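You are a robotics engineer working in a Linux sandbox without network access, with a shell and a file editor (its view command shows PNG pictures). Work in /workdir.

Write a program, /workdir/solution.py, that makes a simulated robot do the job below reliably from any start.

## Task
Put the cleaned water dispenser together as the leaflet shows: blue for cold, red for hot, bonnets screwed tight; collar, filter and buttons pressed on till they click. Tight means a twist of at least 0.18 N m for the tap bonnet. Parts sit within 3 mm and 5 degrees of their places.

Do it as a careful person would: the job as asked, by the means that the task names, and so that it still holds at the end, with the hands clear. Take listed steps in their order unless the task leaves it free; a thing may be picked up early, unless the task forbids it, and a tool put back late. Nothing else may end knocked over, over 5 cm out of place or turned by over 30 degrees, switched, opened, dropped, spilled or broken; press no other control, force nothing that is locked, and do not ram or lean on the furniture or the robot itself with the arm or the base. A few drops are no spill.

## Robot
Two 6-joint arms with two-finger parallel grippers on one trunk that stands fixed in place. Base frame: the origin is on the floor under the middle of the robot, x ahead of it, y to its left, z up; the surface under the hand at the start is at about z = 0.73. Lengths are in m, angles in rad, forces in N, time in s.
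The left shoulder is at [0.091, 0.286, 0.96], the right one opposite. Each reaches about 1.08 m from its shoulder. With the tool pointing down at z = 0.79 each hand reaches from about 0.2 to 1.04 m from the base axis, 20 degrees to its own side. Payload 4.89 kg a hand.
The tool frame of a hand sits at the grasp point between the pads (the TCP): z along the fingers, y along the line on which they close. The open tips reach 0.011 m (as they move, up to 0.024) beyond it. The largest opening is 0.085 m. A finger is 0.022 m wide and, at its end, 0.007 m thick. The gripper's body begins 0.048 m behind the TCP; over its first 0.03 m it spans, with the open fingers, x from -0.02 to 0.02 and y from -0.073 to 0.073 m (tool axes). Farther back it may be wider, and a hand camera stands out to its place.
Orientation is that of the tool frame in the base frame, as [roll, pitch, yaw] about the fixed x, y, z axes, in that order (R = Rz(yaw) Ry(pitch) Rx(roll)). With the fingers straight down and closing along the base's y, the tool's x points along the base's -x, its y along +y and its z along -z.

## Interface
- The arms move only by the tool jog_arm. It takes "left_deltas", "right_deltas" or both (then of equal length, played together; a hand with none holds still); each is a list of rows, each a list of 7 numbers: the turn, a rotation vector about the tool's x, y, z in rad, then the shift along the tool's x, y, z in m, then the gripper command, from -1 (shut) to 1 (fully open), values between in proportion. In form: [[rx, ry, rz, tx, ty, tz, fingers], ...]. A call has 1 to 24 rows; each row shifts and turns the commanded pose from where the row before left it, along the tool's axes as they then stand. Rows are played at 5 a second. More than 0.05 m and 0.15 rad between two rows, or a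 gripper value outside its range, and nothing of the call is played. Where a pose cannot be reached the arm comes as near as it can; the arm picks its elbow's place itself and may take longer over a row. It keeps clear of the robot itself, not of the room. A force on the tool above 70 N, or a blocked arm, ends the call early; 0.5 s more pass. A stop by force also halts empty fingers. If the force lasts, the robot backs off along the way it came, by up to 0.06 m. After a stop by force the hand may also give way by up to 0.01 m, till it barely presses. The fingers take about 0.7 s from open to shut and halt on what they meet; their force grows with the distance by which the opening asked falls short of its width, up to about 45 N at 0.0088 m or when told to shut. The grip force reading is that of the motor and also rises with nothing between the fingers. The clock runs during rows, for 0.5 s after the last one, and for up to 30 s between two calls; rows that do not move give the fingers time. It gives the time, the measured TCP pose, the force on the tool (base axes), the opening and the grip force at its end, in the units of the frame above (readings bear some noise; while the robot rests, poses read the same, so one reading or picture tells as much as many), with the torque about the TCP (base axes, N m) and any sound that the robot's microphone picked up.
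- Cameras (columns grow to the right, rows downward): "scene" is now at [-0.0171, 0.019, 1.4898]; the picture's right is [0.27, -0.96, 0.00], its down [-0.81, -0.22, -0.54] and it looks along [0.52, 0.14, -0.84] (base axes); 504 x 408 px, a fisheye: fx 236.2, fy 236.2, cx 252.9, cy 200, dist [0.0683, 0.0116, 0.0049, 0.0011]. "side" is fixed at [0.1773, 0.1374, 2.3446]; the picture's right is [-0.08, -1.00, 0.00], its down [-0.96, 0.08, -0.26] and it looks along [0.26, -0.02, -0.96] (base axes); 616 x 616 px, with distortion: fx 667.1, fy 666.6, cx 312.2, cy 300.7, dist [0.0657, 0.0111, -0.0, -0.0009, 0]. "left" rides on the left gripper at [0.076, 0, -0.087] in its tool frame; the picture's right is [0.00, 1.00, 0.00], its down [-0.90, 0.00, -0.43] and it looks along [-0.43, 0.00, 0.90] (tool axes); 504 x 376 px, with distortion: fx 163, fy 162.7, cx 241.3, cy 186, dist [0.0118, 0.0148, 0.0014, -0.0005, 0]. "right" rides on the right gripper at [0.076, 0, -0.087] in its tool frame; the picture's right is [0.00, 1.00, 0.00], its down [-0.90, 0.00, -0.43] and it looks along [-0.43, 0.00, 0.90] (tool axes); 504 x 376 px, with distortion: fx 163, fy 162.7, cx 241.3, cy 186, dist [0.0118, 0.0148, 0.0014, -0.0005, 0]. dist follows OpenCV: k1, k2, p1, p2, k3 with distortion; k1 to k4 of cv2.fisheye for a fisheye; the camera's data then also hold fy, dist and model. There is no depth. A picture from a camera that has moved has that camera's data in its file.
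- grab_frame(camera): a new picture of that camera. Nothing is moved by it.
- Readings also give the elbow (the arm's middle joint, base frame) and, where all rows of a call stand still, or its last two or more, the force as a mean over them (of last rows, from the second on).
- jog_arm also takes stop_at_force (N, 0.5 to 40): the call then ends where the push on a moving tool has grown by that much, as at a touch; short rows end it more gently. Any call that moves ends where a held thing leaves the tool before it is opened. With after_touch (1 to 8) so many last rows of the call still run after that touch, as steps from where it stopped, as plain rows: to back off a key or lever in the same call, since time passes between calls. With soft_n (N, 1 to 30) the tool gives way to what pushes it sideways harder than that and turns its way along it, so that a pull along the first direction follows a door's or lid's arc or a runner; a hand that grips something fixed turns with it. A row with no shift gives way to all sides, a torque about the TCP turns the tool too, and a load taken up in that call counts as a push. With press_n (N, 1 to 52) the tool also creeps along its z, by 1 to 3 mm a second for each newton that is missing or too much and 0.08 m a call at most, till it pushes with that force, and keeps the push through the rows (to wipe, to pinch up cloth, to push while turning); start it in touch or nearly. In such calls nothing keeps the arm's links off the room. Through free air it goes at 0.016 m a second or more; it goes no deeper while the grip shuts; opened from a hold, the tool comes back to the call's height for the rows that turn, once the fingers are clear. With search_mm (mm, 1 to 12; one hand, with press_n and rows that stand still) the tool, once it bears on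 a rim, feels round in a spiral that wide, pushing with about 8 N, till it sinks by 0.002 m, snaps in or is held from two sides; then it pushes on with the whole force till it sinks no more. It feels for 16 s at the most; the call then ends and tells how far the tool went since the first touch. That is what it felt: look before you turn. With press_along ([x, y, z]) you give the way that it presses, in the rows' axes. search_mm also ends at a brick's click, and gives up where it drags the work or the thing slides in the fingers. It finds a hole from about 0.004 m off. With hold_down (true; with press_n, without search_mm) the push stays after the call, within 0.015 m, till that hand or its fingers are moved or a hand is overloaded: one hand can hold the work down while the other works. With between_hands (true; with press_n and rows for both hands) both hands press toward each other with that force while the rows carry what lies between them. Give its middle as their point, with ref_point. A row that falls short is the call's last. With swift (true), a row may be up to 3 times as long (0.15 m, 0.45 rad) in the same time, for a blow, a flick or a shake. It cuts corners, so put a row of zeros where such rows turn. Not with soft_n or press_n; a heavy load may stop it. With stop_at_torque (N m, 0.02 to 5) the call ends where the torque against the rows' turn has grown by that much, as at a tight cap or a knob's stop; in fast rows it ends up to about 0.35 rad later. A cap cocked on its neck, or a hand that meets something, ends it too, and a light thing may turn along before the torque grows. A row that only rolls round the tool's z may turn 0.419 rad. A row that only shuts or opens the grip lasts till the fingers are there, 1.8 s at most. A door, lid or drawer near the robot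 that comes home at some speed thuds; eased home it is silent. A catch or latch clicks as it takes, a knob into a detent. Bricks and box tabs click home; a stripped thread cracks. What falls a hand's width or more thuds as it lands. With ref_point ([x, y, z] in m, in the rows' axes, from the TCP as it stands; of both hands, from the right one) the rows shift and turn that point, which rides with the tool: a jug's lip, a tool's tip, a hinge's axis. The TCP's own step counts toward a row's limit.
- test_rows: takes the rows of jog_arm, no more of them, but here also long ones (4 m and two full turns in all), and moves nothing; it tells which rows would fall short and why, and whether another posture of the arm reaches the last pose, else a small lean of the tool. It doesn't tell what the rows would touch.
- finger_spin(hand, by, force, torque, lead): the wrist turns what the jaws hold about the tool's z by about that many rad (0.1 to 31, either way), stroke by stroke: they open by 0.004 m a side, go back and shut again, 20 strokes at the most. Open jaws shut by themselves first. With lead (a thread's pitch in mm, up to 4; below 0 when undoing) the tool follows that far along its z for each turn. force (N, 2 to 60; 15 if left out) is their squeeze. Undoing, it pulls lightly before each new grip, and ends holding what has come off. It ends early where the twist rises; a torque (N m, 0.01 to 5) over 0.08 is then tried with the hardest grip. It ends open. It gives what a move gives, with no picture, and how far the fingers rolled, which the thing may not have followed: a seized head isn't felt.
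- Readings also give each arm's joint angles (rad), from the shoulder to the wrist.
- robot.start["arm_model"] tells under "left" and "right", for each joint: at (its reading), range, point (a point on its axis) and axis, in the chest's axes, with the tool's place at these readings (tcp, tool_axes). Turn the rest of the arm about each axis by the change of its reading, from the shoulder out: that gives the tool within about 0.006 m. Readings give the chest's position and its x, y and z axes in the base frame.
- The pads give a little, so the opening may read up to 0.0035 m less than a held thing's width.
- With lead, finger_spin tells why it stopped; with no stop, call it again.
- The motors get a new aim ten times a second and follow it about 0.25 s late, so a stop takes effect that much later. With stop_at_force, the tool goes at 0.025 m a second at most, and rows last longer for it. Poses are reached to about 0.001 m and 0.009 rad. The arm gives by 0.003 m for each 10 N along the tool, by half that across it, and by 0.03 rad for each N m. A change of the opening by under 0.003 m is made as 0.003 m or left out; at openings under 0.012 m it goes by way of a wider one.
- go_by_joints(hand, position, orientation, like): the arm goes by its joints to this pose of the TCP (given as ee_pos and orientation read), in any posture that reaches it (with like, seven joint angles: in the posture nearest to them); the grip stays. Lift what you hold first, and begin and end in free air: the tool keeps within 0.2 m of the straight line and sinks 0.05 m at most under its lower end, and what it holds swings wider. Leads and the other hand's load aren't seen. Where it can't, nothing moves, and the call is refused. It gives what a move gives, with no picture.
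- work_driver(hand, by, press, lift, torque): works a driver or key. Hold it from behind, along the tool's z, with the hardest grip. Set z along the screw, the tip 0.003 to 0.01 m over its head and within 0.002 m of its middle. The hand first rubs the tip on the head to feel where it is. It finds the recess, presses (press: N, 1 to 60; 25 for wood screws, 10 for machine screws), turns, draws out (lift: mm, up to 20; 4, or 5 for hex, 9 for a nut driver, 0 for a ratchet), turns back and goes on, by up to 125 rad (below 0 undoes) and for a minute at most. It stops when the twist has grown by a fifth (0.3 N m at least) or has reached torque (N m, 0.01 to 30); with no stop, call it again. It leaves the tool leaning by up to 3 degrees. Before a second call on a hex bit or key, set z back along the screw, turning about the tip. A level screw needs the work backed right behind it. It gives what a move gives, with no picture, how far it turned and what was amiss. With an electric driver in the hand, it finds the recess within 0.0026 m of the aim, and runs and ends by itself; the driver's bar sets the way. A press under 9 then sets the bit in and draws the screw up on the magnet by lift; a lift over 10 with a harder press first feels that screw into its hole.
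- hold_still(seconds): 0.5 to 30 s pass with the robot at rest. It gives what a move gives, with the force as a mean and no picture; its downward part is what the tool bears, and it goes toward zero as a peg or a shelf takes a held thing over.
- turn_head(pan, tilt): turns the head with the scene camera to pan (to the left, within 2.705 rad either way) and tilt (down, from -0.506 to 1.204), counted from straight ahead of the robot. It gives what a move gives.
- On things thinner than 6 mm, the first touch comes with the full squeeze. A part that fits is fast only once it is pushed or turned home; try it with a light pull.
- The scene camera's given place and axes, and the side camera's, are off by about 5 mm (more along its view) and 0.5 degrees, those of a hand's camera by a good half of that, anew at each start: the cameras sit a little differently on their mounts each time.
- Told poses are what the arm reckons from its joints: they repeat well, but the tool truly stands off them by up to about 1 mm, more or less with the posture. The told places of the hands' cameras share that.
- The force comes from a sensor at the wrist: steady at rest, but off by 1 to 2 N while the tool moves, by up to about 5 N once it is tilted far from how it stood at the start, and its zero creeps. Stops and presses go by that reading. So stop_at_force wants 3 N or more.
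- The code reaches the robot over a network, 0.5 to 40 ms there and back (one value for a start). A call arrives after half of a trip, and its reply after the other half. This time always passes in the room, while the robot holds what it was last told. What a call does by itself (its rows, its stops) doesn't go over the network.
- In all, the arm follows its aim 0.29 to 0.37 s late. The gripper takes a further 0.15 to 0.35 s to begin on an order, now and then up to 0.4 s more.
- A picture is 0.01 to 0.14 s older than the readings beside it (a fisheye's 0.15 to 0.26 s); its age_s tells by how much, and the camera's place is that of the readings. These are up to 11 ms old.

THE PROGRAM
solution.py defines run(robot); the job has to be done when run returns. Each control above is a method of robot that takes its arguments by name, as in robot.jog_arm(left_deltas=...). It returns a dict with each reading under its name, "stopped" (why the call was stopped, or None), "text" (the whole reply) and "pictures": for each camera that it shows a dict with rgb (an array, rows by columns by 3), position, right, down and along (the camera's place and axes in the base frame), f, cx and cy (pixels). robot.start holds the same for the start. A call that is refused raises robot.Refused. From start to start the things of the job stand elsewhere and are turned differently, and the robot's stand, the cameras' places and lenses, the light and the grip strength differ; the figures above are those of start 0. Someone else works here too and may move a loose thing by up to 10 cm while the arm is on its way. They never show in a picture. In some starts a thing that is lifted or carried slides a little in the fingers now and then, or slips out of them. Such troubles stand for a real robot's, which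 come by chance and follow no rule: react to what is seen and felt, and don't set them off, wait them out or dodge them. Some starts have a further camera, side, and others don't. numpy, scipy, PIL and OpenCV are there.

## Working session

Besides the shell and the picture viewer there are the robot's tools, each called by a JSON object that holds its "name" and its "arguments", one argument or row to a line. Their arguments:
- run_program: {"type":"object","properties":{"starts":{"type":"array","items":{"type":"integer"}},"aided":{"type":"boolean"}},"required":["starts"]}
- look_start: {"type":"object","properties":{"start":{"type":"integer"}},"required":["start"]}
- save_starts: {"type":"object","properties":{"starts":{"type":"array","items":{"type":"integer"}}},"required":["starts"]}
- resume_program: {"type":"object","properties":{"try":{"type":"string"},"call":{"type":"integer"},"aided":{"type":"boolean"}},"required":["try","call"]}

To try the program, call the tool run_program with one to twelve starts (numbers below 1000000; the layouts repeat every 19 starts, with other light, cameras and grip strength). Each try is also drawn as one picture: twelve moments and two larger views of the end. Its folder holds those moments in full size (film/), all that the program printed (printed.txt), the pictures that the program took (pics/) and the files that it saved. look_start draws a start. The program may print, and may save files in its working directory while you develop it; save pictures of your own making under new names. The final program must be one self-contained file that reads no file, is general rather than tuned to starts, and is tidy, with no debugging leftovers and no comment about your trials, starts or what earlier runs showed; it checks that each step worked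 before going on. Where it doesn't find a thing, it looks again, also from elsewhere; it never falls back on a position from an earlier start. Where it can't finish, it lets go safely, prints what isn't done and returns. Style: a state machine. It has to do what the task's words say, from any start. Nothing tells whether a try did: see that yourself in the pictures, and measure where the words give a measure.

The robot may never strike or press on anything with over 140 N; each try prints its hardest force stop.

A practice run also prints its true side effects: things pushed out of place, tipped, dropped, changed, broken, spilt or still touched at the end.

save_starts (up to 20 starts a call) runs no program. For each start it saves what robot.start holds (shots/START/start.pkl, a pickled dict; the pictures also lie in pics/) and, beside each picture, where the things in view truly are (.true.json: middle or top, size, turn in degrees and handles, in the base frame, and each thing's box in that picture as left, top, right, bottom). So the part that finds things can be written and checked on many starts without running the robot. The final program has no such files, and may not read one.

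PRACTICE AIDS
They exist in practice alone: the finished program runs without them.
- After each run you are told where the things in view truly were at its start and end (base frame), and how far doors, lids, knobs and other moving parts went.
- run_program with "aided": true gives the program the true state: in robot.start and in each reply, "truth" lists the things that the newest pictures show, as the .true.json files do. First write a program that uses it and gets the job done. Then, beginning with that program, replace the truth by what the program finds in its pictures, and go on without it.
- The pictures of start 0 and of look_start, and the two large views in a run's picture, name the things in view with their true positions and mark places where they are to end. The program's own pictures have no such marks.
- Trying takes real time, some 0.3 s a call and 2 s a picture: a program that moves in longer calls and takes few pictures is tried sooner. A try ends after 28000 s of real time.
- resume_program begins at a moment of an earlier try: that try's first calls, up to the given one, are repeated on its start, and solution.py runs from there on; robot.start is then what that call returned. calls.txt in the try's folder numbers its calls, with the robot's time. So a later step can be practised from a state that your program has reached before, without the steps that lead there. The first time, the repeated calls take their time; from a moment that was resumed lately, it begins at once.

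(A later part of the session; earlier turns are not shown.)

{"name": "run_program", "arguments": {
  "starts": [259,260,261,262,263,264,265]
}}

```text
start 259: the program ran to its end; ended at 1320 s after 599 calls; force stops 0; side effects: none; picture: runs/057_start259/film.png
truly, at the start (base frame, m): tank baffle middle [0.705, 0.339, 0.756], turned 141.0 degrees; tap valve middle [0.649, -0.221, 0.759], turned 47.0 degrees; tap spring middle [0.484, 0.235, 0.742], turned -178.0 degrees; tap valve middle [0.622, 0.109, 0.759], turned -34.0 degrees; tap spring middle [0.67, 0.165, 0.742], turned -41.0 degrees; drip pan middle [0.766, 0.145, 0.742], turned 127.0 degrees; drip grille middle [0.639, -0.335, 0.741], turned 91.0 degrees; bottle collar middle [0.822, -0.473, 0.758], turned -78.0 degrees; air filter middle [0.511, -0.301, 0.743], turned -106.0 degrees; tap bonnet middle [0.539, -0.225, 0.74], turned 84.0 degrees; tap button middle [0.578, 0.154, 0.738], turned 128.0 degrees; tap bonnet middle [0.749, -0.197, 0.74], turned -45.0 degrees; tap button middle [0.494, 0.089, 0.738], turned -47.0 degrees; desk water dispenser middle [0.67, -0.05, 0.837], turned -90.0 degrees
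truly, at the end (base frame, m): tank baffle middle [0.715, -0.05, 0.886], turned 139.0 degrees; tap valve middle [0.568, -0.015, 0.891], turned 11.0 degrees; tap spring middle [0.568, -0.083, 0.888], turned -177.0 degrees; tap valve middle [0.568, -0.084, 0.891], turned -10.0 degrees; tap spring middle [0.568, -0.015, 0.888], turned -57.0 degrees; drip pan middle [0.568, -0.05, 0.746], turned -90.0 degrees; drip grille middle [0.567, -0.051, 0.76], turned 90.0 degrees; bottle collar middle [0.715, -0.05, 0.945], turned -74.0 degrees; air filter middle [0.643, -0.122, 0.948], turned -108.0 degrees; tap bonnet middle [0.568, -0.015, 0.895], turned 93.0 degrees; tap button middle [0.568, -0.015, 0.919], turned 132.0 degrees; tap bonnet middle [0.568, -0.085, 0.895], turned -95.0 degrees; tap button middle [0.568, -0.084, 0.919], turned -44.0 degrees
The dispenser is put together.

start 260: the program ran to its end; ended at 992 s after 572 calls; force stops 0; side effects: none; picture: runs/057_start260/film.png
truly, at the start (base frame, m): tank baffle middle [0.81, -0.297, 0.756], turned -29.0 degrees; tap valve middle [0.719, 0.245, 0.759], turned -164.0 degrees; tap spring middle [0.926, -0.299, 0.742], turned 134.0 degrees; tap valve middle [0.581, 0.007, 0.759], turned 135.0 degrees; tap spring middle [0.713, -0.294, 0.742], turned -79.0 degrees; drip pan middle [0.807, -0.154, 0.742], turned 157.0 degrees; drip grille middle [0.844, 0.389, 0.741], turned 97.0 degrees; bottle collar middle [0.623, 0.368, 0.758], turned 57.0 degrees; air filter middle [0.601, 0.134, 0.743], turned -136.0 degrees; tap bonnet middle [0.92, 0.253, 0.74], turned -110.0 degrees; tap button middle [0.921, -0.221, 0.738], turned 129.0 degrees; tap bonnet middle [0.965, 0.086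, 0.74], turned 57.0 degrees; tap button middle [0.797, 0.267, 0.738], turned 159.0 degrees; leaflet middle [0.488, -0.239, 0.863], turned 89.0 degrees; desk water dispenser middle [0.78, 0.05, 0.837], turned 90.0 degrees
truly, at the end (base frame, m): tank baffle middle [0.733, 0.051, 0.886], turned 132.0 degrees; tap valve middle [0.881, 0.015, 0.891], turned 29.0 degrees; tap spring middle [0.926, -0.299, 0.742], turned 134.0 degrees; tap valve middle [0.623, -0.029, 0.737], turned -161.0 degrees; tap spring middle [0.713, -0.294, 0.742], turned -79.0 degrees; drip pan middle [0.807, -0.154, 0.742], turned 157.0 degrees; drip grille middle [0.844, 0.389, 0.741], turned 97.0 degrees; bottle collar middle [0.733, 0.05, 0.945], turned -100.0 degrees; air filter middle [0.805, 0.122, 0.948], turned 82.0 degrees; tap bonnet middle [0.92, 0.253, 0.74], turned -110.0 degrees; tap button middle [0.921, -0.221, 0.738], turned 129.0 degrees; tap bonnet middle [0.965, 0.086, 0.74], turned 57.0 degrees; tap button middle [0.797, 0.267, 0.738], turned 159.0 degrees; leaflet middle [0.488, -0.239, 0.863], turned 89.0 degrees
hot valve: it slipped out of the fingers
hot valve: no way to take the part
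hot valve: no way to take the part
hot valve: no way to take the part
hot valve: no way to take the part
hot valve: no way to take the part
hot valve: no way to take the part
hot valve: no way to take the part
hot valve: no way to take the part
Not done: hot valve, cold spring, hot spring, cold bonnet, hot bonnet, cold button, hot button, drip pan, grille

start 261: the program ran to its end; ended at 1435 s after 664 calls; force stops 0; side effects: none; picture: runs/057_start261/film.png
truly, at the start (base frame, m): tank baffle middle [0.767, 0.301, 0.756], turned 164.0 degrees; tap valve middle [0.546, 0.076, 0.759], turned -28.0 degrees; tap spring middle [0.857, 0.268, 0.742], turned 135.0 degrees; tap valve middle [0.551, -0.182, 0.759], turned -17.0 degrees; tap spring middle [0.708, 0.185, 0.742], turned -13.0 degrees; drip pan middle [0.579, 0.225, 0.742], turned 105.0 degrees; drip grille middle [0.653, -0.297, 0.741], turned 118.0 degrees; bottle collar middle [0.912, -0.392, 0.758], turned 6.0 degrees; air filter middle [0.798, -0.143, 0.743], turned 88.0 degrees; tap bonnet middle [0.907, -0.135, 0.74], turned 66.0 degrees; tap button middle [0.769, 0.402, 0.738], turned 0.0 degrees; tap bonnet middle [0.671, -0.182, 0.74], turned 144.0 degrees; tap button middle [0.533, -0.022, 0.738], turned 104.0 degrees; desk water dispenser middle [0.72, 0.0, 0.837], turned -90.0 degrees
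truly, at the end (base frame, m): tank baffle middle [0.766, -0.001, 0.886], turned 167.0 degrees; tap valve middle [0.618, 0.035, 0.891], turned -46.0 degrees; tap spring middle [0.618, 0.034, 0.888], turned 132.0 degrees; tap valve middle [0.618, -0.034, 0.891], turned -18.0 degrees; tap spring middle [0.618, -0.035, 0.888], turned 70.0 degrees; drip pan middle [0.619, 0.0, 0.746], turned -91.0 degrees; drip grille middle [0.618, 0.0, 0.76], turned 89.0 degrees; bottle collar middle [0.765, -0.001, 0.945], turned 4.0 degrees; air filter middle [0.693, -0.073, 0.948], turned 22.0 degrees; tap bonnet middle [0.618, -0.035, 0.895], turned 66.0 degrees; tap button middle [0.618, 0.035, 0.919], turned -2.0 degrees; tap bonnet middle [0.619, 0.035, 0.895], turned 129.0 degrees; tap button middle [0.618, -0.034, 0.919], turned 66.0 degrees
cold spring: the part is no longer where it was
The dispenser is put together.

start 262: the program ran to its end; ended at 1372 s after 655 calls; force stops 0; side effects: none; picture: runs/057_start262/film.png
truly, at the start (base frame, m): tank baffle middle [0.686, 0.397, 0.756], turned 117.0 degrees; tap valve middle [0.503, -0.234, 0.759], turned 54.0 degrees; tap spring middle [0.613, 0.21, 0.742], turned 92.0 degrees; tap valve middle [0.668, 0.25, 0.759], turned 58.0 degrees; tap spring middle [0.546, 0.157, 0.742], turned -61.0 degrees; drip pan middle [0.477, 0.324, 0.742], turned 110.0 degrees; drip grille middle [0.446, -0.341, 0.741], turned 91.0 degrees; bottle collar middle [0.792, -0.202, 0.758], turned -97.0 degrees; air filter middle [0.443, -0.13, 0.743], turned 154.0 degrees; tap bonnet middle [0.594, -0.317, 0.74], turned -4.0 degrees; tap button middle [0.738, 0.13, 0.738], turned 105.0 degrees; tap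 bonnet middle [0.446, -0.183, 0.74], turned 75.0 degrees; tap button middle [0.68, -0.345, 0.738], turned 13.0 degrees; desk water dispenser middle [0.62, 0.0, 0.837], turned -90.0 degrees
truly, at the end (base frame, m): tank baffle middle [0.668, -0.001, 0.886], turned 117.0 degrees; tap valve middle [0.519, 0.034, 0.891], turned 58.0 degrees; tap spring middle [0.518, 0.034, 0.888], turned 103.0 degrees; tap valve middle [0.519, -0.036, 0.891], turned 60.0 degrees; tap spring middle [0.52, -0.036, 0.888], turned -46.0 degrees; drip pan middle [0.52, -0.001, 0.746], turned 90.0 degrees; drip grille middle [0.52, -0.003, 0.76], turned -90.0 degrees; bottle collar middle [0.667, 0.0, 0.945], turned -97.0 degrees; air filter middle [0.595, -0.073, 0.948], turned 133.0 degrees; tap bonnet middle [0.52, 0.034, 0.895], turned 7.0 degrees; tap button middle [0.519, 0.034, 0.919], turned -6.0 degrees; tap bonnet middle [0.52, -0.036, 0.895], turned 93.0 degrees; tap button middle [0.519, -0.036, 0.919], turned 10.0 degrees
filter: the part is no longer where it was
The dispenser is put together.

start 263: the program ran to its end; ended at 1432 s after 676 calls; force stops 0; side effects: none; picture: runs/057_start263/film.png
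truly, at the start (base frame, m): tank baffle middle [0.66, 0.366, 0.756], turned 99.0 degrees; tap valve middle [0.44, 0.174, 0.759], turned 96.0 degrees; tap spring middle [0.633, 0.197, 0.742], turned 101.0 degrees; tap valve middle [0.487, -0.087, 0.759], turned -87.0 degrees; tap spring middle [0.346, 0.046, 0.742], turned 120.0 degrees; drip pan middle [0.48, 0.323, 0.742], turned 89.0 degrees; drip grille middle [0.361, -0.257, 0.741], turned -75.0 degrees; bottle collar middle [0.641, -0.148, 0.758], turned -48.0 degrees; air filter middle [0.507, -0.128, 0.743], turned -81.0 degrees; tap bonnet middle [0.491, -0.285, 0.74], turned 36.0 degrees; tap button middle [0.486, 0.434, 0.738], turned -112.0 degrees; tap bonnet middle [0.334, -0.068, 0.74], turned 156.0 degrees; tap button middle [0.432, -0.087, 0.738], turned -11.0 degrees; desk water dispenser middle [0.52, 0.05, 0.837], turned -90.0 degrees
truly, at the end (base frame, m): tank baffle middle [0.566, 0.05, 0.886], turned 96.0 degrees; tap valve middle [0.42, 0.086, 0.891], turned 19.0 degrees; tap spring middle [0.42, 0.016, 0.888], turned 144.0 degrees; tap valve middle [0.419, 0.016, 0.891], turned -158.0 degrees; tap spring middle [0.419, 0.085, 0.888], turned 34.0 degrees; drip pan middle [0.42, 0.05, 0.746], turned -90.0 degrees; drip grille middle [0.42, 0.051, 0.76], turned -90.0 degrees; bottle collar middle [0.566, 0.05, 0.945], turned -47.0 degrees; air filter middle [0.494, -0.022, 0.948], turned -45.0 degrees; tap bonnet middle [0.419, 0.016, 0.895], turned 60.0 degrees; tap button middle [0.42, 0.086, 0.919], turned 167.0 degrees; tap bonnet middle [0.419, 0.086, 0.895], turned 172.0 degrees; tap button middle [0.419, 0.016, 0.919], turned -11.0 degrees
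cold spring: the part is no longer where it was
The dispenser is put together.

start 264: the program ran to its end; ended at 1352 s after 604 calls; force stops 0; side effects: none; picture: runs/057_start264/film.png
truly, at the start (base frame, m): tank baffle middle [0.672, 0.421, 0.756], turned 130.0 degrees; tap valve middle [0.738, -0.101, 0.759], turned -105.0 degrees; tap spring middle [0.639, 0.243, 0.742], turned 42.0 degrees; tap valve middle [0.58, 0.151, 0.759], turned -125.0 degrees; tap spring middle [0.731, 0.229, 0.742], turned -53.0 degrees; drip pan middle [0.457, 0.224, 0.742], turned -118.0 degrees; drip grille middle [0.528, -0.397, 0.741], turned -179.0 degrees; bottle collar middle [0.704, -0.359, 0.758], turned -97.0 degrees; air filter middle [0.456, -0.321, 0.743], turned -91.0 degrees; tap bonnet middle [0.459, -0.188, 0.74], turned -82.0 degrees; tap button middle [0.764, 0.083, 0.738], turned 165.0 degrees; tap bonnet middle [0.382, -0.172, 0.74], turned 169.0 degrees; tap button middle [0.411, -0.374, 0.738], turned 33.0 degrees; desk water dispenser middle [0.57, 0.0, 0.837], turned -90.0 degrees
truly, at the end (base frame, m): tank baffle middle [0.614, -0.001, 0.886], turned 134.0 degrees; tap valve middle [0.468, 0.034, 0.891], turned 112.0 degrees; tap spring middle [0.468, 0.034, 0.888], turned 30.0 degrees; tap valve middle [0.468, -0.035, 0.891], turned -65.0 degrees; tap spring middle [0.467, -0.035, 0.888], turned -48.0 degrees; drip pan middle [0.468, 0.0, 0.746], turned 90.0 degrees; drip grille middle [0.467, -0.001, 0.76], turned 90.0 degrees; bottle collar middle [0.615, 0.0, 0.945], turned -99.0 degrees; air filter middle [0.543, -0.072, 0.948], turned -91.0 degrees; tap bonnet middle [0.468, -0.035, 0.895], turned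 -68.0 degrees; tap button middle [0.468, 0.034, 0.919], turned 90.0 degrees; tap bonnet middle [0.468, 0.035, 0.895], turned 152.0 degrees; tap button middle [0.468, -0.035, 0.919], turned 32.0 degrees
The dispenser is put together.

start 265: the program ran to its end; ended at 1514 s after 738 calls; force stops 0; side effects: none; picture: runs/057_start265/film.png
truly, at the start (base frame, m): tank baffle middle [0.79, 0.226, 0.756], turned 97.0 degrees; tap valve middle [0.859, 0.058, 0.759], turned -34.0 degrees; tap spring middle [0.517, 0.093, 0.742], turned -92.0 degrees; tap valve middle [0.686, 0.202, 0.759], turned 145.0 degrees; tap spring middle [0.589, 0.184, 0.742], turned -7.0 degrees; drip pan middle [0.508, 0.328, 0.742], turned -87.0 degrees; drip grille middle [0.549, -0.324, 0.741], turned 105.0 degrees; bottle collar middle [0.767, -0.408, 0.758], turned 75.0 degrees; air filter middle [0.881, -0.101, 0.743], turned -88.0 degrees; tap bonnet middle [0.689, -0.264, 0.74], turned 161.0 degrees; tap button middle [0.689, 0.262, 0.738], turned -166.0 degrees; tap bonnet middle [0.641, -0.379, 0.74], turned 91.0 degrees; tap button middle [0.62, -0.196, 0.738], turned -89.0 degrees; desk water dispenser middle [0.67, -0.05, 0.837], turned -90.0 degrees
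truly, at the end (base frame, m): tank baffle middle [0.716, -0.05, 0.886], turned 102.0 degrees; tap valve middle [0.569, -0.016, 0.891], turned -14.0 degrees; tap spring middle [0.57, -0.085, 0.888], turned -86.0 degrees; tap valve middle [0.569, -0.086, 0.891], turned 144.0 degrees; tap spring middle [0.569, -0.016, 0.888], turned -4.0 degrees; drip pan middle [0.568, -0.05, 0.746], turned -89.0 degrees; drip grille middle [0.567, -0.052, 0.76], turned -89.0 degrees; bottle collar middle [0.717, -0.05, 0.945], turned 73.0 degrees; air filter middle [0.645, -0.122, 0.948], turned -12.0 degrees; tap bonnet middle [0.569, -0.016, 0.895], turned 175.0 degrees; tap button middle [0.569, -0.016, 0.919], turned -163.0 degrees; tap bonnet middle [0.57, -0.086, 0.895], turned 110.0 degrees; tap button middle [0.569, -0.086, 0.919], turned -122.0 degrees
cold spring: it slipped out of the fingers
drip pan: it slipped out of the fingers
The dispenser is put together.
```

View /workdir/runs/057_start260/film.png

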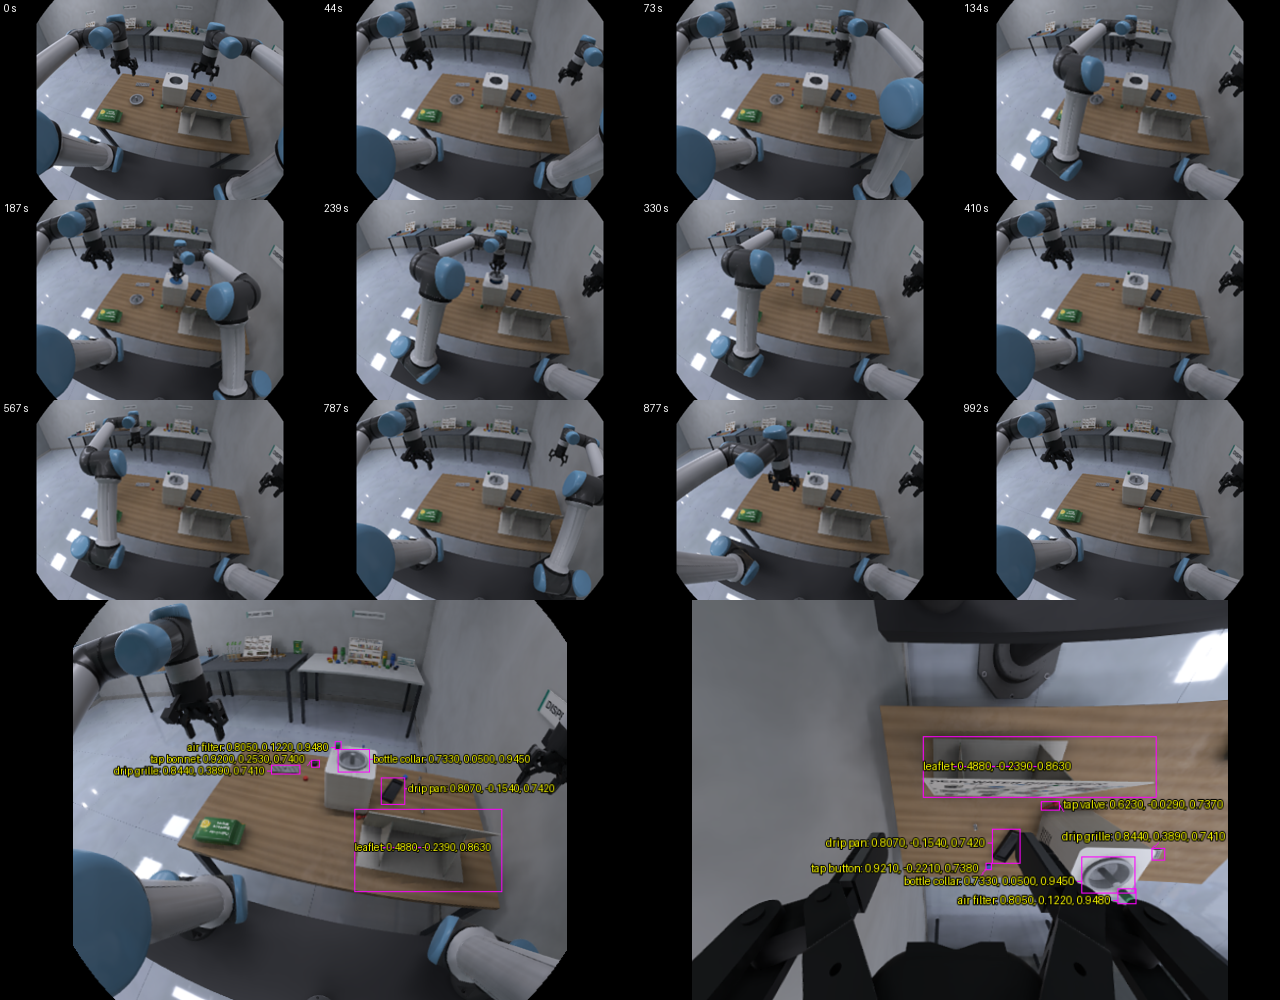

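```bash
cd /workdir; for s in 259 261 262 263 264 265; do rm -rf runs/057_start$s/pics; done; du -sh .; sed -n '/    def search_dispenser/,/    # States that fit the part/p' solution.py
```

```text
710M	.
    def search_dispenser(self):
        """A small part that has slipped may lie on the dispenser's top or on its ledge."""
        world, sight, wanted = self.world, self.sight, (self.step.kind, self.step.colour)
        for face, facing in ((TOP, UP), (LEDGE, (0.7, 0, 0.7))) if self.step.kind.radius < 0.02 else ():
            rim, level = world.dispenser.outer(face.corners[32:]) + 0.01 * UP, world.table + face.z1
            facing = world.dispenser.axes @ facing
            views = [view for corner in np.split(rim, 4)
                     for view in self.look_from(self.planner.viewpoints(corner, self.hands, facing=facing))]
            known = len(world.loose)
            sight.find_parts([sight.against_white(view, level) for view in views], [wanted], level)
            if len(world.loose) > known:
                return self.choose
        raise Trouble("the part is not in sight")

    # States that take a part and carry it

    def choose(self):
        if len(self.world.fitted) == len(STEPS):
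            return self.finish
        step = self.step
        parts = [part for part in self.world.loose if part.kind is step.kind and part.colour == step.colour]
        if self.bound_for_seat and (step.kind, step.colour) in self.world.missing():
            return self.resume
        if not parts:
            return self.search_dispenser
        self.bound_for_seat = False
        self.carries += 1
        if self.carries > MOST_CARRIES:
            return self.give_up
        for self.part in self.world.loose:
            if self.part.kind is PAN and self.part.frame.tilt > 0.1:
                return self.tip_back
        ways = (functools.partial(self.planner.carries, step, leeway=1.5 + 2 * self.carries), self.planner.clearings)
        for carries, self.world.clutter.trim in itertools.product(ways, TRIMS):
            for self.plan, self.part in itertools.islice(carries(parts), 20):
                plan, hover = self.plan, raised(self.plan.pick, HOVER)
                load = part_spheres(self.part.kind, tool_frame(plan.pick).inverse() @ self.part.frame)
                self.route = self.planner.route(plan.side, hover, self.destination(), plan.grasp.width, load, self.part)
                if self.route:
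                    self.take_turn(plan.side)
                    if self.hand.width > taking_width(plan.grasp) + 0.01:
                        self.hand.open(taking_width(plan.grasp))
                    if self.go(self.hand, hover):
                        return self.inspect
        self.part = parts[0]
        return self.shove

    def shove(self):
        """The part lies where the fingers cannot get round it, so they push it out into the open."""
        for self.world.clutter.trim in TRIMS[:3]:
            for side, pose, shift in itertools.islice(self.planner.shoves(self.part), 8):
                if self.bring_fingertips(side, pose):
                    self.hand.feel(shift)
                    self.hand.feel(-0.005 * shift / length(shift))
                    self.retreat = raised(self.hand.pose, 0.02)
                    return self.recover
        raise Trouble("no way to take the part")

    def tip_back(self):
        """The pan has fallen on its side. The fingers push its upper rim, so that it tips onto its bottom."""
        pan, views = self.part, []
        for z, outward in ((-0.003, -1), (PAN.height + 0.003, 1)):
            face = pan.frame.outer(disc(z, 0.02).corners * (1, 3, 1))
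            views += self.look_from(self.planner.viewpoints(face, self.hands, facing=outward * pan.frame.axes[:, 2]))
        if len(views) < 2 or not all(self.sight.follow(view, pan, doubt=True) for view in views):
            raise Trouble("the fallen pan is not seen from both sides")
        if pan.frame.tilt < 0.1:
            return self.choose
        into_pan = max(views, key=lambda view: self.sight.hollowness(view, pan))
        outward = pan.frame.axes[:, 2] * np.sign(pan.frame.inner(into_pan.camera.origin)[2])
        contact = pan.middle + 0.025 * outward + 0.015 * UP
        for self.world.clutter.trim in TRIMS:
            for side, pose in self.planner.nudges(contact, outward, 0.056, 0.03, pan)[:4]:
                if self.bring_fingertips(side, pose):
                    self.hand.feel(0.012 * UP - 0.056 * outward)
                    self.retreat = raised(self.hand.pose, 0.03)
                    return self.recover
        raise Trouble("no way to tip the pan back")

    def destination(self):
        return raised(self.plan.place, ARRIVAL + (0 if self.plan.spot else standoff(self.step)))

    def inspect(self):
        """Looks at the part from above: it must still be where, and the way up, that the plan has it."""
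        part, pick = self.part, self.plan.pick
        self.hand.open(taking_width(self.plan.grasp))
        planned, view = part.frame, self.look()
        if not self.sight.follow(view, part, doubt=True):
            raise Trouble("the part is no longer where it was")
        if any(self.sight.gone(view, other) for other in self.world.loose):
            raise Trouble("another part has been moved")
        self.sight.find_foot(view, part)
        moved = part.frame @ planned.inverse()
        if moved.tilt > 0.1 or span(pick, following(pick, moved)) > 0.015:
            return self.choose
        self.plan = self.plan._replace(pick=following(pick, moved))
        return self.grasp

    def grasp(self):
        """Looks at the part again from close by, shuts the fingers on it and lifts it."""
        hand, part, pick = self.hand, self.part, self.plan.pick
        self.retreat = hand.pose
        hand.move([raised(pick, 0.02)], 0.012)
        hand.settle(raised(pick, 0.008))
        planned = part.frame
        if not self.sight.follow(self.look(), part) or length(part.frame.origin - planned.origin) > 0.008:
            raise Trouble("the part is no longer where it was")
        pick = following(pick, part.frame @ planned.inverse())
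        if hand.feel(pick[:3] - hand.pose[:3]):
            raise Trouble("the fingers met something")
        hand.shut()
        self.check_grip()
        self.held = hand.frame.inverse() @ part.frame
        self.held.origin[1] = (tool_frame(pick).inverse() @ part.frame).origin[1]
        hand.rise(HOVER)
        return self.carry

    def check_grip(self):
        width = self.hand.width
        if abs(width - self.plan.grasp.width) > 0.002:
            raise (Slip if width < 0.001 else Trouble)(f"the fingers are {width * 1000:.1f} mm apart")

    def carry(self):
        self.retreat, self.bound_for_seat = None, not self.plan.spot
        self.quiet, self.nudged, self.turned = len(self.link.sounds), 0, 0.0
        if self.hand.can_follow(self.route):
            self.hand.move(self.route)
        else:
            self.travel(self.hand, self.destination())
        return self.set_down if self.plan.spot else self.align

    def set_down(self):
        hand, part, spot = self.hand, self.part, self.plan.spot
        hand.feel((spot.origin[2] - 0.003 - self.carried.frame.origin[2]) * UP)
        part.frame = part.kind.resting(*self.carried.middle[:2], self.world.table,
                                       self.carried.frame.yaw if part.kind.oblong else spot.yaw, spot.tilt)
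        hand.open(leaving_width(self.plan.grasp) + 0.006)
        self.held = None
        if spot.tilt:
            hand.play(hand.shift(-0.04 * hand.frame.axes[:, 2]))
        hand.rise(HOVER)
        return self.choose

    # States that fit the part
```

```bash
cd /workdir && ls src dev | tr '\n' ' '; sed -n '/^class Planner/,/^class Assembly/p' solution.py | head -420
```

```text
dev: acc.py ba0.py bias.py build.py ds.py ed.py final.py fp.py from.sh keep.sh lay.py lg.sh m1.py m10.py m11.py m12.py m13.py m14.py m15.py m16.py m17.py m18.py m19.py m2.py m20.py m21.py m22.py m23.py m24.py m25.py m26.py m27.py m28.py m3.py m4.py m5.py m6.py m7.py m8.py m9.py mc.py mc2.py mc3.py mk.sh mont.py offline.py pl.py pm.py reg.py sol.py st.py t_collect.py t_dbg.py t_drop.py t_from.py t_inj.py t_lib.py t_pan.py t_plates.py t_rec.py t_res.py t_resume.py t_side.py t_top.py t_truth.py unused.py vis0.py vlib.py x_lib.py  src: a_head.py b_shapes.py c_arm.py d_plan.py e_motion.py f1_view.py f2_sight.py g_job.py class Planner:
    """Chooses grasps and ways for one arm at a time, the other standing where `resting` says."""

    def __init__(self, world, arms, resting):
        self.world, self.arms, self.resting = world, arms, dict(resting)
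        self.random = np.random.default_rng(0)

    def spheres(self, side, poses, hand):
        arm = self.arms[side]
        joints = arm.solve(poses)
        links, link_radii = arm.link_spheres(joints)
        centres = np.einsum("nij,mj->nmi", tool_axes(poses), hand[:, :3]) + poses[:, None, :3]
        return joints, np.concatenate([links, centres], 1), np.r_[link_radii, hand[:, 3]]

    def examine(self, side, poses, opening, load=None, without=None):
        """For each pose the least free space round the arm (negative if out of reach), and a cost."""
        poses = np.reshape(poses, (-1, 5))
        free, cost = np.full(len(poses), -1.0), np.full(len(poses), np.inf)
        hand = hand_spheres(round(opening, 3))
        hand = hand if load is None else np.vstack([load, hand])
        able = np.flatnonzero(self.arms[side].solve(poses)["ease"] > 0)
        for batch in np.array_split(able, len(able) // 400 + 1) if len(able) else ():
            joints, centres, radii = self.spheres(side, poses[batch], hand)
            slack = np.r_[np.zeros(len(radii) - len(hand)), hand[:, 4]]
            gaps = self.world.gaps(centres.reshape(-1, 3), np.tile(radii, len(batch)), without)
            gaps = gaps.reshape(len(batch), -1) + slack
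            gaps[:, :-len(hand)] -= 0.005
            free[batch] = np.minimum(gaps.min(1), self.robot_gap(side, centres, radii, len(hand)))
            weights = np.where(slack > 0.002, 0.02, radii / 0.02)
            cost[batch] = np.exp(-np.maximum(gaps, 0) / 0.006) @ weights + 1.5 * np.exp(-joints["ease"] / 0.15)
        return free, np.where(free >= LEAST_GAP, cost, np.inf)

    def robot_gap(self, side, centres, radii, hand_size):
        """Free space between an arm and the trunk, its own upper arm and the other arm."""
        def between(points, sizes, others, other_sizes):
            return (length(points[:, :, None] - others[:, None]) - sizes[:, None] - other_sizes).min((1, 2))

        other = "left" if side == "right" else "right"
        bulky = np.vstack([hand_spheres(FULL_OPENING)[-11:], (0, 0, -.035, .075, 0)])
        _, parked, parked_radii = self.spheres(other, self.resting[other][None], bulky)
        big = np.flatnonzero(radii > 0.02)
        tool = big[big >= len(radii) - hand_size]
        trunk = TRUNK.distance(centres[:, big].reshape(-1, 3)).reshape(len(centres), -1) - radii[big]
        return np.min([trunk.min(1), between(centres[:, big[::2]], radii[big[::2]], parked, parked_radii) - 0.03,
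                       between(centres[:, tool], radii[tool], centres[:, :9:2], radii[:9:2]) - 0.03], axis=0)

    def descent_cost(self, side, poses, height, opening, without=None):
        """The cost of coming straight down by `height` onto each of the poses."""
        _, cost = self.examine(side, poses, opening, without=without)
        for lift in np.linspace(0, height, int(height / 0.015) + 2)[:0:-1]:
            able = np.isfinite(cost)
            _, higher = self.examine(side, raised(poses[able], lift), opening, without=without)
            cost[able] = np.maximum(cost[able], higher)
        return cost

    def table_option(self, side, part, frame, grasp):
        """Cost and pose of the best way to hold the part where it stands on the table in this frame."""
        poses = holding_poses(frame.origin, part_yaws(part.kind, frame), grasp, frame.tilt)
        cost = self.descent_cost(side, poses, HOVER, taking_width(grasp), part)
        cost += 0.1 * (1 - np.cos(poses[:, 3]))
        return cost.min(), self.arms[side].unwound(poses[cost.argmin()])

    def seat_option(self, side, step, part, grasp):
        """Cost and pose of the best way to hold the part on its seat, the camera facing the front panel."""
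        frame = self.world.release(step)
        poses = holding_poses(frame.origin, part_yaws(step.kind, frame), grasp)
        cost = self.descent_cost(side, poses, standoff(step) + ARRIVAL, leaving_width(grasp), part)
        if step.kind is BONNET:
            room = self.stroke_room(side, step, poses[0, 3] - grasp.yaw, grasp, part, LEAST_GAP)
            cost += np.where(room >= 2, 10 / np.maximum(room, 1), np.inf)
        if step.kind is PAN:
            dipped = poses + (0, 0, 0.012, 0, PAN_DIP * np.sign(grasp.lean))
            cost = np.maximum(cost, self.examine(side, dipped, grasp.width, without=part)[1])
        cost += 0.0 if step.kind.oblong else 0.4 * (1 + np.cos(poses[:, 3] - self.world.dispenser.yaw))
        return cost.min(), self.arms[side].unwound(poses[cost.argmin()])

    def stroke_room(self, side, step, yaw, grasp, part, gap):
        """From each of the YAWS, counted from `yaw`, by how many of them the hand can turn a bonnet clockwise."""
        poses = holding_poses(self.world.seat(step).origin, yaw + YAWS, grasp)
        able = self.examine(side, poses, leaving_width(grasp), without=part)[0] >= gap
        able &= self.arms[side].solve(poses)["ease"] > 10 * gap
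        return np.cumprod([np.roll(able, k) for k in range(13)], axis=0)[1:].sum(0)

    def carries(self, step, parts, leeway):
        """Ways to fit one of the parts, best first.

        Where it costs over `leeway` more to take a part as it must be held on its seat, it is first set down elsewhere.
        """
        fits = sorted(((cost + lean_cost(grasp.lean) * (not step.kind.oblong), side, grasp, pose)
                       for side in self.arms for grasp in fitting_grasps(step.kind)
                       for cost, pose in [self.seat_option(side, step, parts[0], grasp)] if cost < 1e3),
                      key=lambda fit: fit[0])
        direct = sorted(((Carry(cost + more, side, grasp, pick, place), part)
                         for cost, side, grasp, place in fits for part in parts if part.frame.tilt < 0.1
                         for more, pick in [self.table_option(side, part, part.frame, grasp)] if more < np.inf),
                        key=lambda option: option[0].cost)[:8]
        indirect = ((carry, part) for part in parts for carry in self.handovers(part, fits[:1] + fits[1:12:5]))
        if direct and direct[0][0].cost < fits[0][0] + leeway:
            return itertools.chain(direct, indirect)
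        return itertools.chain(itertools.islice(indirect, 12), direct)

    def clearings(self, parts):
        """Ways to move other parts that stand close to one of these, the closest first."""
        def gap(other):
            points = np.vstack([part.middle for part in parts])
            return min(solid.distance(other.frame.inner(points)).min() for solid in other.kind.solids)

        for other in sorted(self.world.loose, key=gap):
            if other not in parts and gap(other) < 0.1:
                yield from ((carry, other) for carry in self.moves(other, self.takes(other, other.frame, 0), 0))

    def free_spots(self, part):
        """Places on the table with room for the part, the roomiest first."""
        xy = np.mgrid[0.3:0.95:0.05, -0.55:0.56:0.05].reshape(2, -1).T
        points = np.c_[xy, np.full(len(xy), self.world.table + 0.1)]
        room = np.min([self.world.gaps(points + height * UP, np.zeros(len(xy)), part, 0.3)
                       for height in (0.0, 0.1)], axis=0)
        for kind, frame in self.world.bodies(part):
            room = np.minimum(room, length(xy - frame.origin[:2]) - kind.radius + 0.03)
        room = np.minimum(room, self.world.clutter.inland(xy) + 0.02) - part.kind.radius
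        fit = (room > 0.02) & (self.world.dispenser.inner(points)[:, :2] ** 2 @ (1, 1) > (0.2 + part.kind.radius) ** 2)
        order = np.argsort(0.1 * length(xy - self.world.dispenser.origin[:2]) - room)
        return xy[order[fit[order]]]

    def takes(self, part, frame, final):
        """Ways to take the part where it rests in this frame, so that it can be set down at the `final` tilt."""
        kind, tilt = part.kind, round(np.degrees(frame.tilt))
        usual = turning_grasps(kind, tilt, final) if tilt else moving_grasps(kind)
        for grasps in (usual, spare_grasps(kind, tilt, final)):
            takes = [(cost + lean_cost(pose[4]), side, grasp, pose) for side in self.arms for grasp in grasps
                     for cost, pose in [self.table_option(side, part, frame, grasp)] if cost < np.inf]
            if takes:
                break
        return sorted(takes, key=lambda take: take[0])

    def moves(self, part, takes, final, onward=lambda frame: 0.0):
        """Carries that leave the part on a free spot at the `final` tilt, in a frame whose `onward` cost is low."""
        kind, found = part.kind, []
        for spot in self.free_spots(part)[:60] if takes else ():
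            frames = [kind.resting(*spot, self.world.table, yaw, np.radians(final))
                      for yaw in (YAWS[::3] if final else YAWS[:18:3] if kind.oblong else YAWS[:1])]
            for later, frame in sorted(zip(map(onward, frames), frames), key=lambda pair: pair[0])[:4]:
                options = (Carry(cost + more + later, side, grasp, pick, place, frame)
                           for cost, side, grasp, pick in takes[:8]
                           for more, place in [self.table_option(side, part, frame, grasp)] if more < np.inf)
                found += itertools.islice(options, 3 * (later < np.inf))
            if len({id(carry.spot) for carry in found}) >= 12:
                break
        return sorted(found, key=lambda carry: carry.cost)[:4]

    def handovers(self, part, fits):
        """Carries to a spot from which one of the `fits` can take the part, or from which it can be stood up."""
        def standing(frame):
            return min([take[0] for take in self.takes(part, frame, 0)], default=np.inf)

        takes = self.takes(part, part.frame, 0)
        for _, side, grasp, _ in fits:
            yield from self.moves(part, takes, 0, lambda frame: self.table_option(side, part, frame, grasp)[0])
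        if part.frame.tilt > 0.1:
            final = min(round(np.degrees(part.frame.tilt)), {BAFFLE: 80, VALVE: 97}.get(part.kind, 90))
            yield from self.moves(part, self.takes(part, part.frame, final), final, standing)

    def viewpoints(self, targets, sides, yaws=YAWS[::3], facing=UP):
        """Sides and poses, best first, from which a camera sees the targets from near by, and from `facing`."""
        targets = targets[::len(targets) // 16 + 1]
        eyes = targets.mean(0) + np.mgrid[-.3:.31:.06, -.3:.31:.06, .14:.45:.06].reshape(3, -1).T
        rays = targets - eyes[:, None]
        sighted = self.world.in_line_of_sight(np.repeat(eyes, len(targets), 0), np.tile(targets, (len(eyes), 1)))
        square_on = np.maximum(-rays @ facing / length(rays), 0) ** 2
        worth = sighted.reshape(len(eyes), -1) * square_on / (length(rays) + 0.2)
        options = []
        for yaw, lean in itertools.product(yaws, (-0.4, 0.0, 0.4, 0.8)):
            axes = tool_axes((0, 0, 0, yaw, lean))
            x, y, z = np.moveaxis(rays @ axes, -1, 0)
            framed = (np.abs(x) < 0.45 * z) & (np.abs(y) < 0.8 * z)
            gain = np.sum(worth * framed * z / length(rays), 1) * (1 - 0.15 * abs(lean))
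            poses = np.c_[eyes - axes @ CAMERA, np.tile((yaw, lean), (len(eyes), 1))]
            for side in sides:
                able = np.flatnonzero((gain > 0) & (self.arms[side].solve(poses)["ease"] > 0.1))
                able = able[np.argsort(-gain[able])[:30]]
                able = able[self.examine(side, poses[able], FULL_OPENING)[0] > 0.03]
                options += [(gain[i], side, self.arms[side].unwound(poses[i])) for i in able[:1]]
        return [(side, pose) for _, side, pose in sorted(options, key=lambda option: -option[0])]

    def nudges(self, contact, outward, travel, leeway, without):
        """Side and first pose, best first, for shut fingers to push inward at `contact`, or within `leeway` of it."""
        options = []
        for side, arm in self.arms.items():
            poses = np.vstack([holding_poses(contact, YAWS, upright_grasp(0, 0, lean))
                               for lean in (-0.4, 0.4, *STEEP_LEANS)])
            points = shut_fingertips(poses) - contact
            foremost = np.where(points[..., 2] < 0.004, points @ outward, 1.0).argmin(1)
            poses[:, :3] -= points[np.arange(len(poses)), foremost] * (1, 1, 0)
            for aside in np.linspace(-leeway, leeway, 5):
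                moved = poses + np.r_[aside * np.cross(UP, outward), 0, 0]
                cost = self.descent_cost(side, moved, 0.02, 0.0, without) + 60 * abs(aside)
                cost += self.examine(side, moved - np.r_[travel * outward, 0, 0], 0.0, without=without)[1]
                options += [(cost[i], side, arm.unwound(moved[i])) for i in np.argsort(cost)[:2] if cost[i] < np.inf]
        return [(side, pose) for _, side, pose in sorted(options, key=lambda option: option[0])]

    def ways_out(self, part):
        """Straight shifts, best first, that take the part to where it has more room and brush nothing on the way."""
        world, steps, ways = self.world, np.arange(0, 0.3, 0.01), []
        body = np.maximum(part.corners[::4], (-1, -1, part.ground + 0.005))
        for yaw in world.dispenser.yaw + YAWS[::3]:
            shifts = np.outer(steps, turn_z(yaw)[:, 0])
            points = (body + shifts[:, None]).reshape(-1, 3)
            room = np.minimum(world.from_things(points, part, 0.06), world.clutter.distance(points))
            room = np.minimum(room.reshape(len(steps), -1).min(1), 0.06)
            able = (room > min(room[0], 0.004) - 0.002) & (world.clutter.inland(part.middle + shifts) > 0.04)
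            gain = (room - room[0] - 0.1 * steps) * np.logical_and.accumulate(able)
            ways += [(gain.max(), shifts[gain.argmax()])] if gain.max() > 0.005 else []
        return [shift for _, shift in sorted(ways, key=lambda way: -way[0])]

    def shoves(self, part):
        """Side, first pose and shift, best first, for shut fingers to push the part out into the open."""
        middle = np.r_[part.middle[:2], part.ground + 0.002]
        for shift in self.ways_out(part):
            ahead, options = shift / length(shift), []
            lead = 0.018 - np.min((part.corners - middle) @ ahead)
            poses = np.vstack([holding_poses(middle + aside * np.cross(UP, ahead), self.world.dispenser.yaw + YAWS[::3],
                                             upright_grasp(0, 0, lean))
                               for lean in (0, -0.5, 0.5, -0.8, 0.8, 1.1) for aside in np.linspace(-.015, .015, 11)])
            tips = shut_fingertips(poses)[:, None, ::7] + np.linspace(-1, 1, 7)[:, None, None] * lead * ahead
            catch = -np.min([solid.distance(part.frame.inner(tips.reshape(-1, 3))) for solid in part.kind.solids], 0)
            catch = catch.reshape(len(poses), -1).max(1)
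            poses, catch = poses[catch > 0.002] - np.r_[lead * ahead, 0, 0], catch[catch > 0.002]
            for side, arm in self.arms.items():
                cost = self.descent_cost(side, poses, 0.02, 0.0) - 1000 * np.minimum(catch, 0.005)
                for moved in chain(shift + lead * ahead, np.zeros(3), int(length(shift) / 0.02) + 3):
                    able = np.isfinite(cost)
                    cost[able] += 0.2 * self.examine(side, poses[able] + np.r_[moved, 0, 0], 0.0, without=part)[1]
                options += [(cost[i], side, arm.unwound(poses[i])) for i in np.argsort(cost)[:2] if cost[i] < np.inf]
            for _, side, pose in sorted(options, key=lambda option: option[0]):
                yield side, pose, shift + lead * ahead

    def route(self, side, start, goal, opening, load=None, without=None):
        """Waypoints from start to goal that touch nothing: up, across and down if that can be done."""
        start, goal = self.arms[side].unwound([start, goal])
        ends = self.examine(side, [start, goal], opening, load, without)[0] - 0.001
        if ends[1] < 0:
            return None

        def clear(a, b, margin):
            line = fine_line(a, b)
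            needed = np.minimum(margin, np.minimum(ends[0] + 0.2 * span(start, line), ends[1] + 0.2 * span(goal, line)))
            return all(np.all(self.examine(side, line[part], opening, load, without)[0] >= needed[part])
                       for part in (slice(2, None, 6), slice(None)))

        if span(start, goal) < 0.05 and clear(start, goal, 0.008):
            return [goal]
        lowest = max(start[2], goal[2], self.world.table + 0.14)
        for margin in (0.025, 0.012):
            for height in lowest + np.arange(0, 0.3, 0.03):
                way = [start, raised(start, height - start[2]), raised(goal, height - goal[2]), goal]
                if all(clear(way[k], way[k + 1], margin) for k in (1, 0, 2)):
                    return way[1:]
        for margin in (0.015, 0.008):
            way = self.explore(start, goal, functools.partial(clear, margin=margin))
            if way:
                return way[1:]
        return None

    def explore(self, start, goal, clear):
        """Grows a tree of straight moves from each end till they meet, and shortens the way."""
        low = np.minimum(start, goal) - (0.2, 0.2, 0.0, 0.4, 0.0)
        high = np.maximum(start, goal) + (0.2, 0.2, 0.3, 0.4, 0.0)
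        trees = [[start]], [[goal]]
        for count in range(500):
            grown, other = trees if count % 2 else trees[::-1]
            aim = self.random.uniform(low, high)
            branch = min(grown, key=lambda way: span(way[-1], aim))
            tip = branch[-1] + (aim - branch[-1]) * min(1.0, self.random.uniform(0.03, 0.15) / span(branch[-1], aim))
            if not clear(branch[-1], tip):
                continue
            grown.append(branch + [tip])
            meeting = min(other, key=lambda way: span(way[-1], tip))
            if clear(tip, meeting[-1]):
                way = grown[-1] + meeting[::-1]
                way, short = (way if grown is trees[0] else way[::-1]), [start]
                while len(way) > 1:
                    way = way[next(k for k in range(len(way) - 1, 0, -1) if k == 1 or clear(way[0], way[k])):]
                    short.append(way[0])
                return short
        return None


# ------------------------------------------------------------------------------------------------
# Moving the hands
# ------------------------------------------------------------------------------------------------

class Link:
    """Calls the robot, and keeps its latest readings and the sounds that it has heard."""

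    def __init__(self, robot):
        self.robot, self.reply, self.sounds = robot, robot.start, []

    def call(self, control, **arguments):
        try:
            self.reply = getattr(self.robot, control)(**arguments)
        except self.robot.Refused as refusal:
            raise Trouble(f"{control} was refused: {refusal}")
        self.sounds += [line for line in self.reply["text"].splitlines() if line.startswith("heard")]
        return self.reply


class Hand:
    """One arm with its gripper. Every move starts from the measured pose."""

    def __init__(self, link, side):
        self.link, self.side = link, side
        self.model = ArmModel(link.robot.start["arm_model"][side], link.robot.start["chest position"])
        self.fingers = 2 * min(self.width / FULL_OPENING, 1.0) - 1

    def reading(self, name):
        return np.array(self.link.reply[f"{self.side}_{name}"], float)

    @property
    def width(self):
        return float(self.reading("gripper_width"))

    @property
    def frame(self):
        return Frame(self.reading("ee_pos"), Rotation.from_euler("xyz", self.reading("orientation")).as_matrix())

    @property
    def pose(self):
        frame = self.frame
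        return self.model.unwound([*frame.origin, frame.yaw, np.arctan2(frame.axes[2, 0], -frame.axes[2, 2])])

    def picture(self):
        return self.link.robot.grab_frame(camera=self.side)["pictures"][self.side]

    def rows(self, frames):
        steps = (a.inverse() @ b for a, b in zip([self.frame] + frames, frames))
        return [[*Rotation.from_matrix(step.axes).as_rotvec().tolist(), *step.origin.tolist(), float(self.fingers)]
                for step in steps]

    def play(self, rows, **options):
        """Plays the rows; returns why they were stopped, or None."""
        for first in range(0, len(rows), 24):
            stopped = self.link.call("jog_arm", **{f"{self.side}_deltas": rows[first:first + 24]}, **options)["stopped"]
            if stopped and "left the tool" in stopped:
                raise Slip("it slipped out of the fingers")
            if stopped:
                return stopped
        return None

    def still(self, count):
        return [[0.0] * 6 + [float(self.fingers)]] * count

    def trace(self, waypoints, stride):
        """Tool frames along straight lines through the waypoints, `stride` apart at most."""
        frames, last = [], self.pose
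        for pose in waypoints:
            count = max(span(last, pose) / stride, np.abs(pose[3:] - last[3:]).sum() / 0.13)
            frames += [tool_frame(p) for p in chain(last, pose, int(count) + 2)[1:]]
            last = pose
        return frames

    def can_follow(self, waypoints):
        frames = self.trace(waypoints, 0.04)
        picked = [frames[k] for k in np.unique(np.linspace(0, len(frames) - 1, 24).round().astype(int))]
        try:
            return "short" not in self.link.robot.test_rows(**{f"{self.side}_deltas": self.rows(picked)})["text"]
        except self.link.robot.Refused:
            return False

    def move(self, waypoints, stride=0.025):
        """Goes through free air, and comes to rest."""
        stopped = self.play(self.rows(self.trace(waypoints, stride)) + self.still(2))
        if stopped or span(self.pose, waypoints[-1]) > 0.012:
            raise Trouble(f"the {self.side} hand did not get there: {stopped or 'out of reach'}")

    def shift(self, offset, stride=0.01):
        frame, count = self.frame, int(length(offset) / stride) + 1
        return self.rows([Frame(at, frame.axes) for at in chain(frame.origin, frame.origin + offset, count + 1)[1:]])

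    def rise(self, height):
        stopped = height and self.play(self.shift(height * UP) + self.still(2))
        if stopped:
            raise Trouble(f"the {self.side} hand could not rise: {stopped}")

    def settle(self, pose, tolerance=0.0003):
        """Comes to the pose finely. The joints have play, so each try ends on the same way down."""
        radial = (pose[:3] - self.model.base) * (1, 1, 0)
        aside = np.r_[np.cross(UP, radial) * 0.002 / length(radial), 0, 0]
        for _ in range(5):
            self.move([raised(pose, 0.007) + aside, raised(pose, 0.004), raised(pose, 0.0015), pose], 0.006)
            if length(self.pose[:2] - pose[:2]) < tolerance:
                break

    def feel(self, offset, force=4.0, stride=0.003):
        """Moves by the offset unless it meets something on the way; tells whether it did."""
        stopped = self.play(self.shift(offset, stride), stop_at_force=force)
        if stopped and "as was asked" not in stopped:
            raise Trouble(f"the {self.side} hand was stopped: {stopped}")
        return bool(stopped)

    def press(self, force, rows=None, **options):
        """Pushes straight down with this force."""
        return self.play(rows or self.still(5), press_n=force, press_along=(-self.frame.axes[2]).tolist(), **options)

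    def open(self, width):
        self.fingers = 2 * width / FULL_OPENING - 1
        self.play(self.still(2))

    def shut(self):
        self.open(0.0)


# ------------------------------------------------------------------------------------------------
# Pictures
# ------------------------------------------------------------------------------------------------

def sample(image, pixels):
    """The image at these pixels (columns, rows), interpolated; zero outside."""
    flat = np.asarray(pixels, np.float32).reshape(-1, 2)
    padded = np.resize(flat, (len(flat) // 1024 + 1, 1024, 2))
    values = cv2.remap(image, padded, None, cv2.INTER_LINEAR).reshape(-1, *image.shape[2:])
```

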